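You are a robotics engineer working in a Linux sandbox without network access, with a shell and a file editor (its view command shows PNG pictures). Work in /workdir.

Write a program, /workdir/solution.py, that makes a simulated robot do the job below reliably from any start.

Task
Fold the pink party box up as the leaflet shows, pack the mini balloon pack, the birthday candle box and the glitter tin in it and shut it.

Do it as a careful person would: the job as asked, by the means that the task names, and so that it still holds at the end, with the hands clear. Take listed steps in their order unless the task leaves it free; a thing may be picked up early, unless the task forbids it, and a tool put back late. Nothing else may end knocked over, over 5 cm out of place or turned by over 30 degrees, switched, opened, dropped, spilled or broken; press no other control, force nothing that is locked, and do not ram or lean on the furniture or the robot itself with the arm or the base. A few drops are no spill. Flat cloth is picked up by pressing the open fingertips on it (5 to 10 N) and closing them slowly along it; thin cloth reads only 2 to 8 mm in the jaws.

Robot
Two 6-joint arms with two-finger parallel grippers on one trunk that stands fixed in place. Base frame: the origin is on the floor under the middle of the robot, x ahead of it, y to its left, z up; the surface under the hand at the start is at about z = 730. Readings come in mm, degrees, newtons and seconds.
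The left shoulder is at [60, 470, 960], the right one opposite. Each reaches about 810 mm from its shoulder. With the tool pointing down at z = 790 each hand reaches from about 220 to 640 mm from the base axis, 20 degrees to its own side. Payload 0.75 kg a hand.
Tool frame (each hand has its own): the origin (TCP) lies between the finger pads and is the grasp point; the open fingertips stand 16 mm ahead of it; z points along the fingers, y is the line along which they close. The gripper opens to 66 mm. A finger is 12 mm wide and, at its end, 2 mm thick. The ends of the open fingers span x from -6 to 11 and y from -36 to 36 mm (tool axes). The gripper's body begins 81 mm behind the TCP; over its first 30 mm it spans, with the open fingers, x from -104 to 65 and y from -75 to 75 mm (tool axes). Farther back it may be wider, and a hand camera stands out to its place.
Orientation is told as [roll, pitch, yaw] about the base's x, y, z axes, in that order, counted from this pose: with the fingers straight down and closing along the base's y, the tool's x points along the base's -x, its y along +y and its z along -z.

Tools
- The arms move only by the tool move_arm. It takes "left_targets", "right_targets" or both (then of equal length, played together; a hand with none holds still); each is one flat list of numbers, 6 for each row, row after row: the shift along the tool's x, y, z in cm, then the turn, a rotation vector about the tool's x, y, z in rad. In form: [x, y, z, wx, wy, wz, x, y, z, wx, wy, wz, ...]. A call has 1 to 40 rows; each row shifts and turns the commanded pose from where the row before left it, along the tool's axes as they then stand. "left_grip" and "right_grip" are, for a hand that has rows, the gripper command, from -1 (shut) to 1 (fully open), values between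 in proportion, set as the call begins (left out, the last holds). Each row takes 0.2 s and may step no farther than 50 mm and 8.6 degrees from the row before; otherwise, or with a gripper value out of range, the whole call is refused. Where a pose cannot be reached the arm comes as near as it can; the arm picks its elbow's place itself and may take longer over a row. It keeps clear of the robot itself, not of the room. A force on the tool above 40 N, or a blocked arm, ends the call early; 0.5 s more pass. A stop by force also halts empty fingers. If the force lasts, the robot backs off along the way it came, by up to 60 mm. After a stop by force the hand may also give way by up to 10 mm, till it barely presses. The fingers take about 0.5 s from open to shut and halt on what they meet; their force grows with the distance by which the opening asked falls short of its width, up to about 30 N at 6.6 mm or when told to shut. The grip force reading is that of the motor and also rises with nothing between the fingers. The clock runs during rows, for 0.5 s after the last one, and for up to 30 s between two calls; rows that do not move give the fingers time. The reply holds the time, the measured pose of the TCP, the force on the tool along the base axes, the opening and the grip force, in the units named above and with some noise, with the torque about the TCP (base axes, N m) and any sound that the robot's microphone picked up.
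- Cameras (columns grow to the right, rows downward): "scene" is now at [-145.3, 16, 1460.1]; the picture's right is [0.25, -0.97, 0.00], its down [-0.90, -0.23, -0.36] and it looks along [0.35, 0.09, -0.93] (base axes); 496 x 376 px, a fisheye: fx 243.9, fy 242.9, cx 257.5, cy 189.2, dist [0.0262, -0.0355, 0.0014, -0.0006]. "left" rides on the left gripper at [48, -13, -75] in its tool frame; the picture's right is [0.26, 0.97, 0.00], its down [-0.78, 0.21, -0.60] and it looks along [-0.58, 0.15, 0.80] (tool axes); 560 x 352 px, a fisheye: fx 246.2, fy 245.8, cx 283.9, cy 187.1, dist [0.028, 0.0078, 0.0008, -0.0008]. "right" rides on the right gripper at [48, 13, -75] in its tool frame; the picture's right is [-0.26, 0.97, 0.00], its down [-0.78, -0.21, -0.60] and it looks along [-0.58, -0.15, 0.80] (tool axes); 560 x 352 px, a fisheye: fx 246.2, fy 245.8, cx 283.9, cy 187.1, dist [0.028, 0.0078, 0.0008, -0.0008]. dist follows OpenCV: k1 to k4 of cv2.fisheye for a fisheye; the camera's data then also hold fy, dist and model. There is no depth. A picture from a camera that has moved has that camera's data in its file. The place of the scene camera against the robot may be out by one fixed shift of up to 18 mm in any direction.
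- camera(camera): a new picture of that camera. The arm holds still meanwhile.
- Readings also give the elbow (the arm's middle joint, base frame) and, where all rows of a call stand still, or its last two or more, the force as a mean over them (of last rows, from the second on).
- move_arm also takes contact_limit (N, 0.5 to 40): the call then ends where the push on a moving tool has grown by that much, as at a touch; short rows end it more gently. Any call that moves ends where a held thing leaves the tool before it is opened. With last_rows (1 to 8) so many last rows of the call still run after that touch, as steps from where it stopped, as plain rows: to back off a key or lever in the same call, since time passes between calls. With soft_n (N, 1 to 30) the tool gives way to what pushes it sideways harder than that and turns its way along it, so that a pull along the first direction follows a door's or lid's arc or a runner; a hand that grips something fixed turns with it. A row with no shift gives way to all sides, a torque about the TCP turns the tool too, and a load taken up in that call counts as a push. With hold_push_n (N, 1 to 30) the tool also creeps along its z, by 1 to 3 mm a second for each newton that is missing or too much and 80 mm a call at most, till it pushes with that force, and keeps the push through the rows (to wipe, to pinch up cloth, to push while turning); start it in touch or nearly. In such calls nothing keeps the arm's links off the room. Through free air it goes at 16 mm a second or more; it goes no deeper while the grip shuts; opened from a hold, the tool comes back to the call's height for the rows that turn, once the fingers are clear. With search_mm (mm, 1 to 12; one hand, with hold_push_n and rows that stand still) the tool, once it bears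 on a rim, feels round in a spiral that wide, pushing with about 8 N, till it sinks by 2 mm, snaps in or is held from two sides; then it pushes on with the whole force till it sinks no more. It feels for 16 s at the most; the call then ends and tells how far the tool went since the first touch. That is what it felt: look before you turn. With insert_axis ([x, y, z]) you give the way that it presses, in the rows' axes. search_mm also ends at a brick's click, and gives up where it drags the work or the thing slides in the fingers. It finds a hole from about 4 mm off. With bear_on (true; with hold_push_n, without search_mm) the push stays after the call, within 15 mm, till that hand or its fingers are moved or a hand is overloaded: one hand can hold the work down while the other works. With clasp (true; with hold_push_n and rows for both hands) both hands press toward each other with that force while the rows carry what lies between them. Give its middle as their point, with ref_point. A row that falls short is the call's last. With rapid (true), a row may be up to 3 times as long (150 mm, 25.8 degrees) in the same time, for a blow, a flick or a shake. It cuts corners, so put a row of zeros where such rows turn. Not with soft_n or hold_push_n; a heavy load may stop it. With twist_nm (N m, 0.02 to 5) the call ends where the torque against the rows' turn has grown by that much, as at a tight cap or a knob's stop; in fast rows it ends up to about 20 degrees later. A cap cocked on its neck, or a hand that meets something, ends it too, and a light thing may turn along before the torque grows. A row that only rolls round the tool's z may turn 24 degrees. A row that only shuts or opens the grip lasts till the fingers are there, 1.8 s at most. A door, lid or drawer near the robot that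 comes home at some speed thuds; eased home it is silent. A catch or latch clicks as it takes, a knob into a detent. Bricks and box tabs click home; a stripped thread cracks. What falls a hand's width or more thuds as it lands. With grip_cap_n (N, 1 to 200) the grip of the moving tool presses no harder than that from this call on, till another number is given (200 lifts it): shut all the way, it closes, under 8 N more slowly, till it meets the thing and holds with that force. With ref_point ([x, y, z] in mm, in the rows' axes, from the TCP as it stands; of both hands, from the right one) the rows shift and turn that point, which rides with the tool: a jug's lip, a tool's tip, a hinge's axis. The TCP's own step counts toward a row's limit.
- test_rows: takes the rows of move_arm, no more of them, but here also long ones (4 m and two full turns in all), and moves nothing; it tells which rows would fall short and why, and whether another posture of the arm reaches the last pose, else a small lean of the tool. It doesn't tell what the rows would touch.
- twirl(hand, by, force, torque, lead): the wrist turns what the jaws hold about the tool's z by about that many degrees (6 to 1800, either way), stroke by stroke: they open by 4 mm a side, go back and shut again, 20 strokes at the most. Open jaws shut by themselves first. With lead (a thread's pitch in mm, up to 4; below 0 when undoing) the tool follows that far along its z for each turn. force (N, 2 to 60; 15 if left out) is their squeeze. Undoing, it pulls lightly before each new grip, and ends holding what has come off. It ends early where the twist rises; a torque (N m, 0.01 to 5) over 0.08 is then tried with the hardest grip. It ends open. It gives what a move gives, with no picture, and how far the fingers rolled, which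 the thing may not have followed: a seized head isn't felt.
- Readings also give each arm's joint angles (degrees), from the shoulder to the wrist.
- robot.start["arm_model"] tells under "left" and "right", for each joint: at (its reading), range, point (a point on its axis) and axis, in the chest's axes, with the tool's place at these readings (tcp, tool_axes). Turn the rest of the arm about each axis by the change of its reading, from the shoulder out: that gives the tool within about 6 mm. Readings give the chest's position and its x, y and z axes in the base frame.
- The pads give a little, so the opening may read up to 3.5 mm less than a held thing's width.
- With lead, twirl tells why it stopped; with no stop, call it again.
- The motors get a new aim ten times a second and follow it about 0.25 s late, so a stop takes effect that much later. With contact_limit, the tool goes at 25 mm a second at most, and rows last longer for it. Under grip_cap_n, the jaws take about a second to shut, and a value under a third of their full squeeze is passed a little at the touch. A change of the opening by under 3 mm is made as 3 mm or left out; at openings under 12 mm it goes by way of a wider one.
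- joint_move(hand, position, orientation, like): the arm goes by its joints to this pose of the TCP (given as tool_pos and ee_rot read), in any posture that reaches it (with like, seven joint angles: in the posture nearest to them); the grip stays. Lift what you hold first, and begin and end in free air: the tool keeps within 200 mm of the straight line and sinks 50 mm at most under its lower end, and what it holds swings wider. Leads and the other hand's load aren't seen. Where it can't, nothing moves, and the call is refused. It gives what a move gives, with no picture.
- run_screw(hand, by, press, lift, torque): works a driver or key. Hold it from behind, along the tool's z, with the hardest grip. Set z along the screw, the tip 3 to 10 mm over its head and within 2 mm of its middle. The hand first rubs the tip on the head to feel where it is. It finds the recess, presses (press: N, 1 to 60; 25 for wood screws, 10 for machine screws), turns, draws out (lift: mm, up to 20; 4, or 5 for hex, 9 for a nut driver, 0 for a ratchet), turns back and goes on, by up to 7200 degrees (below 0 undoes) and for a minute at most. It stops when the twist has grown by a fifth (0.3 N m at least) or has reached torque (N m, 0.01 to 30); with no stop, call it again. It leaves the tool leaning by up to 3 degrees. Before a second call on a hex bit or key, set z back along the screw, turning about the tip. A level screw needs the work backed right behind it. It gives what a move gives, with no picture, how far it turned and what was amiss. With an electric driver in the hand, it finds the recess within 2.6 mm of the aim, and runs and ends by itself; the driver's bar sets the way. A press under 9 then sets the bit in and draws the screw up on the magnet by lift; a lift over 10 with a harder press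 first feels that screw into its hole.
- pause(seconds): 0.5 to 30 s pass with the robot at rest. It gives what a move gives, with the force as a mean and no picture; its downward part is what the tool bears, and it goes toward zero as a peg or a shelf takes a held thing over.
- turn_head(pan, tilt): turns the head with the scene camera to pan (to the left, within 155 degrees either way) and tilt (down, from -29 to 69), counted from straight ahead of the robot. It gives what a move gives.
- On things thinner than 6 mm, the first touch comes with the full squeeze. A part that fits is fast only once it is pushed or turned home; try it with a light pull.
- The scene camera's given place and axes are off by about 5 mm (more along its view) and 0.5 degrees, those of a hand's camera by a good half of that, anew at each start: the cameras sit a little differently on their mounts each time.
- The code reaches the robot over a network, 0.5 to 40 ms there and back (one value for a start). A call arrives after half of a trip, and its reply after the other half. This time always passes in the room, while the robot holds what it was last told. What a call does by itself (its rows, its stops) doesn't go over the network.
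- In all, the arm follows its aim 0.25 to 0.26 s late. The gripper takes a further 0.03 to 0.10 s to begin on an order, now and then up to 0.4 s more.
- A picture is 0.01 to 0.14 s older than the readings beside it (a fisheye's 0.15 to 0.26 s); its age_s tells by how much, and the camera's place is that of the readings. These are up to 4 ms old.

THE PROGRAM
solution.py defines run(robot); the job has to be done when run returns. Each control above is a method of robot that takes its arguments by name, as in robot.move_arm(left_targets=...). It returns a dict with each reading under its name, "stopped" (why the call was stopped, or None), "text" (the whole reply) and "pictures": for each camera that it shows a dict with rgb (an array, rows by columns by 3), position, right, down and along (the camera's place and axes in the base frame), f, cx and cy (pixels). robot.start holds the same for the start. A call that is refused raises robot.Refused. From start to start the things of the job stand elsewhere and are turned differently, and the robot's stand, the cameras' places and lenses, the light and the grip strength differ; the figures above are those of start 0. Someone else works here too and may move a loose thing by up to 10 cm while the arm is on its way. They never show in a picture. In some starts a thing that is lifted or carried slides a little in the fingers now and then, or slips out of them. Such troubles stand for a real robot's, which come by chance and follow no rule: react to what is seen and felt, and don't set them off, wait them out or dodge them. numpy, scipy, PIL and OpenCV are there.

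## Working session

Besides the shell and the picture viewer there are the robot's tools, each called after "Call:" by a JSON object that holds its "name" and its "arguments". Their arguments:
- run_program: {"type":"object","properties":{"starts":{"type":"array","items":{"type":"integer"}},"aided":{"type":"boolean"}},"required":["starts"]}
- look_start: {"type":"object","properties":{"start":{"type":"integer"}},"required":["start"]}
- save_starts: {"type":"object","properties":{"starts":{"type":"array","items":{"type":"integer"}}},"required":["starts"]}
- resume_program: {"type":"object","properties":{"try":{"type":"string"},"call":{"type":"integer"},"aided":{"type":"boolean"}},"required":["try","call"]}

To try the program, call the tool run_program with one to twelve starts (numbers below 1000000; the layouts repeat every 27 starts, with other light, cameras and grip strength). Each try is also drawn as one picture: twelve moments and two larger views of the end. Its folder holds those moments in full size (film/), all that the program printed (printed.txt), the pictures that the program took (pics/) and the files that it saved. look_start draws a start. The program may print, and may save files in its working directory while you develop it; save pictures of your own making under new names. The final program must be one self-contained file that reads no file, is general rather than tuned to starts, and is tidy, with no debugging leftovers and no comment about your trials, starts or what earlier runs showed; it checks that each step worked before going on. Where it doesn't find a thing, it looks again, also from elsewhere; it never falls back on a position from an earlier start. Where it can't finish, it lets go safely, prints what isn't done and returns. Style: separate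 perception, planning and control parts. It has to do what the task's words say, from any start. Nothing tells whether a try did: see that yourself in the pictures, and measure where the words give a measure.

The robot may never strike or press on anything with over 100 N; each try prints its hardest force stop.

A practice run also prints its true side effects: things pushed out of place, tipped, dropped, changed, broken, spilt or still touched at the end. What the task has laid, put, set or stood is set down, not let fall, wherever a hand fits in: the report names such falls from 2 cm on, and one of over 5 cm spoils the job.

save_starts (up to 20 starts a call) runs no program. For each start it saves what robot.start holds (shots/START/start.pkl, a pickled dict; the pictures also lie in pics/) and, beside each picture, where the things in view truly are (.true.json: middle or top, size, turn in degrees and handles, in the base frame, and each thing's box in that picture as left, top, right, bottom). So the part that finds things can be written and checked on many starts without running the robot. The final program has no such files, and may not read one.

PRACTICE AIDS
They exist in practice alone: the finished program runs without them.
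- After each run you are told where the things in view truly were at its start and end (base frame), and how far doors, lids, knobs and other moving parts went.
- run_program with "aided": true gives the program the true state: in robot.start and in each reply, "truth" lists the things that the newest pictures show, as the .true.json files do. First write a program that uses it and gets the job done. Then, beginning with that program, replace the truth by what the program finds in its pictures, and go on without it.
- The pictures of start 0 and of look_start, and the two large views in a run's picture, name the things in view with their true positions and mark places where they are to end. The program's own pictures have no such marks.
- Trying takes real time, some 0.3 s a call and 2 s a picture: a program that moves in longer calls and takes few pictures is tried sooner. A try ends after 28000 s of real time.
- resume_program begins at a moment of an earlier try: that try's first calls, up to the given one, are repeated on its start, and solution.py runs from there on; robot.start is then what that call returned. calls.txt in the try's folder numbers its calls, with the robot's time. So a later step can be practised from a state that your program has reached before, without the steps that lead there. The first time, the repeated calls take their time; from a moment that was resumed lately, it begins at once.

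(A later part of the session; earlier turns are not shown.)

```bash
cd /workdir; ls; wc -l src/*.py dev/*.py; cat solution.py
```

```text
dev
dry.sh
log.pkl
pics
runs
shots
solution.py
src
start0
v
   77 src/box.py
  196 src/control.py
   92 src/geom.py
   83 src/kinematics.py
   39 src/plan.py
   46 dev/base.py
   37 dev/cal1.py
   33 dev/cal2.py
   35 dev/cal3.py
   17 dev/cam.py
   43 dev/clear.py
   37 dev/e17.py
   28 dev/e20.py
   15 dev/e21.py
   21 dev/e22.py
  101 dev/exp.py
   55 dev/fit0.py
   71 dev/flat.py
   17 dev/geo.py
   24 dev/kin.py
   16 dev/opt.py
   18 dev/over.py
   94 dev/prims.py
   12 dev/rect.py
   52 dev/rig.py
   14 dev/sheet.py
    9 dev/t1.py
   18 dev/t10.py
   27 dev/t11.py
    4 dev/t12.py
    7 dev/t2.py
   16 dev/t3.py
   12 dev/t4.py
   16 dev/t5.py
   12 dev/t6.py
   13 dev/t7.py
   26 dev/t8.py
   13 dev/t9.py
   12 dev/tips.py
 1458 total
import sys,time; sys.path.insert(0,'/workdir/dev')
from prims import *
def run(robot):
    g=Rig(robot); L,R=g.left,g.right; g.shot('scene'); n='front wall'; g.assume((356,207,24),**{n:60})
    lift(g,L,'back wall',-90,Y,top=56,length=51,inset=10,hold=35); g.assume(**{'back wall':32}); g.show('',L,n,'left back ear','lid')
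    at=pinch_flap(g,L,n,30,Y,r=20)
    g.move(L,[at(x) for x in np.linspace(85,136,8)[1:]],spin=35); wait(g,8); g.show('over',L,n,'back wall')
    g.move(L,[at(x) for x in np.linspace(136,85,8)[1:]],spin=35)
    g.move(L,[L.goal,L.goal,backed(L.goal,70)],gap=50); g.assume(**{n:81}); g.show('off',L,n,'back wall')
    back_wall(g,L,(400,205,0))
```

```bash
cd /workdir; cat src/geom.py src/kinematics.py src/control.py src/box.py src/plan.py
```

```text
import numpy as np
import cv2
from scipy.ndimage import map_coordinates
from scipy.optimize import least_squares
from scipy.spatial.transform import Rotation

# ---------------------------------------------------------------------------
# Geometry. Lengths are in mm, angles in degrees, poses are 4 x 4 matrices.
# ---------------------------------------------------------------------------

X, Y, Z = np.eye(3)
FINGERS_DOWN = np.diag([-1.0, 1.0, -1.0])


class Trouble(Exception):
    """A step did not work out."""


def unit(v):
    v = np.asarray(v, float)
    return v / (np.linalg.norm(v, axis=-1, keepdims=True) + 1e-12)


def turn(axis, angle):
    x, y, z = unit(axis)
    k = np.array([[0, -z, y], [z, 0, -x], [-y, x, 0]])
    a = np.radians(angle)
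    return np.eye(3) + np.sin(a) * k + (1 - np.cos(a)) * k @ k


def from_rotvec(v):
    return turn(v, np.linalg.norm(v))


def to_rotvec(r):
    return np.degrees(cv2.Rodrigues(np.ascontiguousarray(r))[0].ravel())


def pose(position=(0, 0, 0), rotation=None):
    t = np.eye(4)
    t[:3, 3] = position
    if rotation is not None:
        t[:3, :3] = rotation
    return t


def inverse(t):
    return pose(-t[:3, :3].T @ t[:3, 3], t[:3, :3].T)


def apply(t, points):
    return np.asarray(points, float) @ t[:3, :3].T + t[:3, 3]


def hinge(point, axis, angle):
    r = turn(axis, angle)
    return pose(np.asarray(point, float) - r @ point, r)


def raised(hand, height):
    return pose(height * Z) @ hand


def backed(hand, distance):
    return hand @ pose(-distance * Z)


def blend(a, b, f):
    r = a[:3, :3] @ from_rotvec(f * to_rotvec(a[:3, :3].T @ b[:3, :3]))
    return pose(a[:3, 3] + f * (b[:3, 3] - a[:3, 3]), r)


def gap_between(a, b):
    """Distance and angle between two poses."""
    return (np.linalg.norm(a[:3, 3] - b[:3, 3]),
            np.linalg.norm(to_rotvec(a[:3, :3].T @ b[:3, :3])))


def from_rpy(rpy):
    return Rotation.from_euler("xyz", rpy, degrees=True).as_matrix() @ FINGERS_DOWN


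def to_rpy(r):
    return Rotation.from_matrix(r @ FINGERS_DOWN).as_euler("xyz", degrees=True)


def heading(t):
    return np.degrees(np.arctan2(t[1, 0], t[0, 0]))


def wrap(angle, period=360.0):
    return (angle + period / 2) % period - period / 2
from geom import *

# ---------------------------------------------------------------------------
# Arm model
# ---------------------------------------------------------------------------

JOINTS = [0, 1, 3, 4, 5, 6]
LINK_MASS = (0.8, 0.32, 0.41, 0.12, 0.75)


class Chain:
    """The joints of one arm as the motors know them."""

    def __init__(self, start, side):
        model = start["arm_model"][side]
        chest = np.array(start["chest position"], float) * Z
        self.home = np.array(model["at"], float)[JOINTS]
        self.limits = np.array(model["range"], float)[JOINTS]
        self.points = np.array(model["point"], float)[JOINTS] + chest
        self.axes = unit(np.array(model["axis"], float)[JOINTS])
        axes = Rotation.from_matrix(np.array(model["tool_axes"]).T).as_matrix()
        self.tool = pose(np.array(model["tcp"]) + chest, axes)
        self.cross = np.array([np.cross(np.eye(3), a) for a in self.axes])
        self.cross2 = self.cross @ self.cross

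    def links(self, q):
        """Tool pose, joint points and joint axes."""
        a = np.radians(q - self.home)[:, None, None]
        turns = np.eye(3) + np.sin(a) * self.cross + (1 - np.cos(a)) * self.cross2
        r, t = np.eye(3), np.zeros(3)
        points, axes = np.empty((6, 3)), np.empty((6, 3))
        for i in range(6):
            points[i], axes[i] = r @ self.points[i] + t, r @ self.axes[i]
            r = r @ turns[i]
            t = points[i] - r @ self.points[i]
        return pose(t, r) @ self.tool, points, axes

    def forward(self, q):
        return self.links(q)[0]

    def solve(self, target, q):
        """Joint angles near q for a tool pose, or None."""
        q = np.array(q, float)
        for _ in range(30):
            tool, points, axes = self.links(q)
            shift = target[:3, 3] - tool[:3, 3]
            spin = to_rotvec(target[:3, :3] @ tool[:3, :3].T)
            if np.abs(shift).max() < 0.01 and np.abs(spin).max() < 0.005:
                return q
            jacobian = np.vstack([np.radians(np.cross(axes, tool[:3, 3] - points).T), axes.T])
            step = np.linalg.solve(jacobian.T @ jacobian + 1e-6 * np.eye(6), jacobian.T @ np.r_[shift, spin])
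            q += step * min(1.0, 25.0 / np.abs(step).max())
        return None

    def posture(self, target):
        """Joint angles for a tool pose with the elbow up and the wrist bent forward, or None."""
        wrist = apply(target, apply(inverse(self.tool), self.points[4])) - self.points[1]
        swing = np.degrees(np.arctan2(wrist[1], wrist[0])) * self.axes[0, 2]
        home = self.points[4] - self.points[1]
        q = self.home.copy()
        q[0] += swing - np.degrees(np.arctan2(home[1], home[0])) * self.axes[0, 2]
        q[1:5] = 30, 90, 0, 60
        q[5] += wrap(to_rotvec(self.forward(q)[:3, :3].T @ target[:3, :3])[2])
        q = self.solve(target, q)
        if q is None:
            return None
        if wrap(q[4]) < 0:
            q[3:] = q[3] + 180, -q[4], q[5] + 180
        return wrap(q)

    def within(self, q, margin=2.0):
        return bool((q > self.limits[:, 0] + margin).all() and (q < self.limits[:, 1] - margin).all())

    def load(self, q, force=(0, 0, 0), point=(0, 0, 0)):
        """Torque about each joint (N m) of the arm's weight and of a force on a point of the tool."""
        tool, p, axes = self.links(q)
        centres = [(p[1] + p[2]) / 2, (p[2] + p[3]) / 2, (p[3] + p[4]) / 2,
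                   p[4] + 45 * tool[:3, 2], apply(tool, [-10, 0, -100])]
        torque = (np.cross(apply(tool, point) - p, force) * axes).sum(1)
        for link, (mass, centre) in enumerate(zip(LINK_MASS, centres), 1):
            lever = centre - p[:link + 1]
            torque[:link + 1] += 9.81 * mass * (lever[:, 0] * axes[:link + 1, 1] - lever[:, 1] * axes[:link + 1, 0])
        return torque / 1000
from kinematics import *

# ---------------------------------------------------------------------------
# Control. A hand's pose is that of the point between the ends of its fingers.
# ---------------------------------------------------------------------------

TIP = pose([2.5, 0, 16])
OPENING = 66.0
SAG = np.array([0.15, 0.152, 0.135, 0.85, 0.85, 0.85])
DEAD_BAND = np.array([0.27, 0.0, 0.48, 0.18, 0.16, 0.38])
DEAD_BAND_BY_LOAD = np.array([0.0, 0.093, 0.0, 0.0, 0.0, 0.0])
PUSH_GAIN = 1.3
ROW_TIME = 0.2
JOINT_STEP = 10.0


def camera_mount(side):
    m = 1 if side == "left" else -1
    axes = np.array([[0.2560 * m, 0.9667, 0], [-0.7757, 0.2054 * m, -0.5968], [-0.5769, 0.1528 * m, 0.8024]])
    return pose([48, -13 * m, -75], Rotation.from_matrix(axes.T).as_matrix())


class Arm:
    """One arm: its calibration, its state and the rows that drive it."""

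    def __init__(self, start, side):
        self.side = side
        self.chain = Chain(start, side)
        self.mount = camera_mount(side)
        self.errors = np.zeros(15)
        self.joints = self.chain.home.copy()
        self.read(start)
        self.resync()

    def hand_at(self, q, errors=None):
        """True hand pose for joint readings. Errors: joint zeros, shoulder shift, camera shift and turn."""
        e = self.errors if errors is None else errors
        return pose(e[6:9]) @ self.chain.forward(q + e[:6]) @ TIP

    def camera_at(self, q, errors=None):
        e = self.errors if errors is None else errors
        mount = pose(e[9:12], from_rotvec(e[12:15])) @ pose(rotation=self.mount[:3, :3])
        return self.hand_at(q, e) @ inverse(TIP) @ pose(self.mount[:3, 3]) @ mount

    def joints_for(self, hand, seed=None):
        """Joint readings for a hand pose, next to the seed if one is given; None if out of reach."""
        tool = pose(-self.errors[6:9]) @ hand @ inverse(TIP)
        q = self.chain.posture(tool) if seed is None else self.chain.solve(tool, seed + self.errors[:6])
        if q is None or not self.chain.within(q - self.errors[:6]):
            return None
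        return q - self.errors[:6]

    @property
    def hand(self):
        return self.hand_at(self.joints)

    @property
    def goal(self):
        return self.hand_at(self.aim)

    def read(self, reply):
        s = self.side
        self.reading = pose(reply[s + "_tool_pos"], from_rpy(reply[s + "_ee_rot"]))
        rough = np.array(reply[s + "_joint angles"], float)[JOINTS]
        fine = self.chain.solve(self.reading, rough)
        self.joints = rough if fine is None or np.abs(fine - rough).max() > 1 else fine
        self.gap = reply[s + "_finger_gap"]
        self.force = np.array(reply.get(s + "_mean force", reply[s + "_contact_force"]), float)

    def resync(self):
        """The robot has set its command so that the arm stays; how exactly is not known."""
        self.command = self.chain.forward(self.joints - SAG * self.chain.load(self.joints))
        self.command_known = False
        self.aim = self.joints.copy()
        self.lead = np.zeros(6)
        self.trim = np.zeros(6)
        self.push, self.push_point = np.zeros(3), np.zeros(3)

    def drive(self, q):
        """The row that takes the joints to q, given their sag and their friction."""
        self.lead = np.clip(self.lead + (q - self.aim) / 0.15, -1, 1)
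        self.aim = q
        weight, load = self.chain.load(q), self.chain.load(q, -PUSH_GAIN * self.push, apply(TIP, self.push_point))
        if self.push.any():
            self.lead[1] = np.sign(weight - load)[1]
        band = DEAD_BAND + DEAD_BAND_BY_LOAD * np.abs(weight)
        return self.row_to(self.chain.forward(q + self.trim - SAG * load + band * self.lead))

    def row_to(self, command):
        step = inverse(self.command) @ command
        self.command = command
        return [*(step[:3, 3] / 10), *np.radians(to_rotvec(step[:3, :3]))]


class Body:
    """Both arms, moved by hand poses in the base frame."""

    def __init__(self, robot):
        self.robot = robot
        self.left, self.right = Arm(robot.start, "left"), Arm(robot.start, "right")
        self.heard = ""

    def take(self, reply):
        self.left.read(reply)
        self.right.read(reply)
        self.heard += reply.get("text", "")
        return reply

    def wake(self, arm):
        """Makes the commanded pose known; the hand has to be in free air."""
        q = arm.joints
        command = arm.chain.forward(q - SAG * arm.chain.load(q))
        self.take(self.robot.joint_move(hand=arm.side, position=command[:3, 3].tolist(),
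                                        orientation=to_rpy(command[:3, :3]).tolist()))
        arm.resync()
        arm.command, arm.command_known, arm.aim = command, True, q

    def play(self, arm, path, gap=None, still=0, **options):
        """Runs through joint positions, a row each. Returns why it stopped early, or None."""
        path = list(path) + [path[-1]] * still
        if gap is not None:
            options[arm.side + "_grip"] = float(np.clip(2 * gap / OPENING - 1, -1, 1))
        for first in range(0, len(path), 40):
            rows = [float(v) for q in path[first:first + 40] for v in arm.drive(q)]
            reply = self.take(self.robot.move_arm(**{arm.side + "_targets": rows}, **options))
            if reply["stopped"] or "out of reach" in reply["text"]:
                arm.resync()
                return reply["stopped"] or "out of reach"
        return None

    @staticmethod
    def line(arm, *poses, speed=110, spin=30):
        """Joint positions along straight lines through the poses."""
        path, here = [arm.aim], arm.goal
        for target in poses:
            distance, angle = gap_between(here, target)
            rows = max(1, int(np.ceil(max(distance / speed, angle / spin) / ROW_TIME)))
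            while True:
                part = [path[-1]]
                for row in range(1, rows + 1):
                    part.append(arm.joints_for(blend(here, target, row / rows), part[-1]))
                    if part[-1] is None:
                        raise Trouble(f"the {arm.side} arm does not reach {np.round(target[:3, 3])}")
                if np.abs(np.diff(part, axis=0)).max() < JOINT_STEP or rows > 60:
                    break
                rows += 1 + rows // 2
            path += part[1:]
            here = target
        return path[1:]

    def move(self, arm, poses, speed=110, spin=30, **options):
        return self.play(arm, self.line(arm, *poses, speed=speed, spin=spin), **options)

    def swing(self, arm, target, **options):
        """To a pose by the joints, in free air."""
        if not arm.command_known:
            self.wake(arm)
        end = arm.joints_for(target)
        if end is None:
            raise Trouble(f"the {arm.side} arm does not reach {np.round(target[:3, 3])}")
        probe = [arm.chain.forward(q) for q in np.linspace(arm.aim, end, 11)]
        distance, angle = 10 * np.max([gap_between(a, b) for a, b in zip(probe, probe[1:])], axis=0)
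        rows = int(np.ceil(max(distance / 35, angle / 6.8, np.abs(end - arm.aim).max() / 8, 1)))
        arm.trim[:] = 0
        return self.play(arm, np.linspace(arm.aim, end, rows + 1)[1:], **options)

    def grip(self, arm, gap, still=2, **options):
        return self.play(arm, [arm.aim], gap=gap, still=still, **options)

    def glide(self, arm, target, away=9 * Z, **options):
        """Comes to a pose exactly: no joint turns back on the last stretch, and the error on the way is taken up."""
        end = arm.joints_for(target, arm.aim)
        near = None if end is None else arm.joints_for(pose(away) @ target, end)
        if near is None:
            raise Trouble(f"the {arm.side} arm does not reach {np.round(target[:3, 3])}")
        step = np.where(near < end, -1, 1) * np.maximum(np.abs(near - end), 0.4)
        stopped = self.play(arm, self.line(arm, arm.hand_at(end + 2.5 * step)) + [end + 1.7 * step, end + step], **options)
        if stopped:
            return stopped
        arm.trim += np.clip(arm.aim - arm.joints, -1, 1)
        return self.play(arm, [end + step / 2, end], **options)

    def press(self, arm, contact, force, point=(0, 0, 0)):
        """Comes down on a surface and bears on it. Returns how much higher the surface was than thought."""
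        self.glide(arm, contact)
        arm.push, arm.push_point = -force * Z, np.array(point, float)
        self.play(arm, [arm.aim])
        height = (apply(arm.hand, point) - apply(contact, point))[2]
        if abs(height) > 0.7:
            self.move(arm, [raised(contact, height)])
        return height

    def let_up(self, arm, poses, **options):
        """Stops pushing and moves on."""
        arm.push = np.zeros(3)
        return self.move(arm, poses, **options)
from geom import *

# ---------------------------------------------------------------------------
# The box. Its frame lies on the table under the middle of the floor, with x
# towards the lid. Outlines and creases are those of the flat blank.
# ---------------------------------------------------------------------------

TABLE = 730.0
CARD = 3.0
LEFT, RIGHT = 1, -1
SIDE_NAME = {LEFT: "left", RIGHT: "right"}


class Panel:
    """A piece of card. `crease` is a point of its crease, `out` points from there across the panel."""

    def __init__(self, parent, crease, out, outline):
        self.parent = parent
        self.crease = np.array([*crease, CARD / 2])
        self.out = np.array([*out, 0.0])
        self.axis = np.cross(self.out, Z)
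        self.outline = np.array(outline, float)
        self.length = ((self.outline - self.crease[:2]) @ self.out[:2]).max()


def both_halves(half):
    return half + [(x, -y) for x, y in reversed(half) if y]


def cut_panels():
    panels = {
        "floor": Panel(None, (0, 0), (1, 0), both_halves([(-51.5, 83.3), (51.5, 83.3)])),
        "front wall": Panel("floor", (-51.5, 0), (-1, 0), both_halves(
            [(-98, 0), (-101, 7), (-107.3, 10), (-107.3, 80), (-51.5, 80)])),
        "back wall": Panel("floor", (51.5, 0), (1, 0), both_halves([(51.5, 80), (106.4, 80)])),
        "lid": Panel("back wall", (106.4, 0), (1, 0), both_halves([(106.4, 72), (206.2, 72)])),
        "tuck flap": Panel("lid", (206.2, 0), (1, 0), both_halves(
            [(206.2, 67.7), (235, 67.7), (243, 66), (249.4, 61.8), (253.7, 55.3), (255.2, 47.7)])),
    }
    ear = [(54.5, 80), (54.5, 127.7), (89.5, 127.7), (104.5, 100), (104.5, 80)]
    for m, side in SIDE_NAME.items():
        for name, parent, y, outline in (
                ("front ear", "front wall", 80, [(-x, y) for x, y in ear]),
                ("back ear", "back wall", 80, ear),
                ("outer wall", "floor", 83.3, [(-53, 83.3), (-53, 138.3), (53, 138.3), (53, 83.3)]),
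                ("wall top", side + " outer wall", 138.3, [(-49.3, 138.3), (-49.3, 145), (49.3, 145), (49.3, 138.3)]),
                ("inner wall", side + " wall top", 145, [(-49.3, 145), (-46.3, 199), (46.3, 199), (49.3, 145)]),
                ("lid wing", "lid", 72, [(109, 72), (122.7, 98.5), (135, 108.2), (152, 118.3), (184, 118.3), (199, 72)])):
            panels[f"{side} {name}"] = Panel(parent, (0, m * y), (0, m), [(x, m * y) for x, y in outline])
    return panels


PANELS = cut_panels()


class Box:
    """Where the box stands and how far each crease is folded."""

    def __init__(self, x, y, yaw, angles=None):
        self.place = np.array([x, y, yaw], float)
        self.angles = {name: 0.0 for name in PANELS if name != "floor"}
        self.angles.update(angles or {})

    @property
    def frame(self):
        return pose([*self.place[:2], TABLE], turn(Z, self.place[2]))

    def folded(self, changes):
        return Box(*self.place, {**self.angles, **changes})

    def frames(self):
        """For each panel, the pose that takes points of the flat blank to the room."""
        frames = {"floor": self.frame}
        for name, angle in self.angles.items():
            panel = PANELS[name]
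            frames[name] = frames[panel.parent] @ hinge(panel.crease, panel.axis, angle)
        return frames
from box import *

# ---------------------------------------------------------------------------
# Planning: hand poses for the moves that fold the box
# ---------------------------------------------------------------------------


def hand_pose(point, pointing, camera):
    """The fingers point along `pointing`; the small camera is on the side of `camera`."""
    z = unit(pointing)
    y = unit(np.cross(z, camera))
    return pose(point, np.column_stack([np.cross(y, z), y, z]))


def lean(tilt, toward):
    """Downward, tilted towards a heading."""
    return turn(Z, toward) @ turn(Y, -tilt) @ -Z


def edge_lift(box, name, along, camera, inset):
    """One fingertip presses inside the crease, the other stands at the flap's edge; the hand rolls about the first."""
    panel = PANELS[name]
    pivot = panel.crease - panel.out * inset + panel.axis * along + CARD / 2 * Z

    def at(roll, height, gap):
        return box.frame @ pose(pivot + height * Z, turn(panel.axis, roll)) @ hand_pose(panel.out * gap / 2, -Z, camera)
    return at


def hold_down(box, side, x=0.0, y=115.0, tilt=35.0):
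    """Shut fingers on a flat side flap, coming from that side."""
    return box.frame @ hand_pose([x, side * y, CARD], lean(tilt, -90 * side), -Z)


def edge_point(box, name, along):
    """A point of the outer lower edge of a flap, in the box's frame."""
    panel = PANELS[name]
    flat = panel.crease + panel.out * panel.length + panel.axis * along - CARD / 2 * Z
    return apply(inverse(box.frame) @ box.frames()[name], flat)
```

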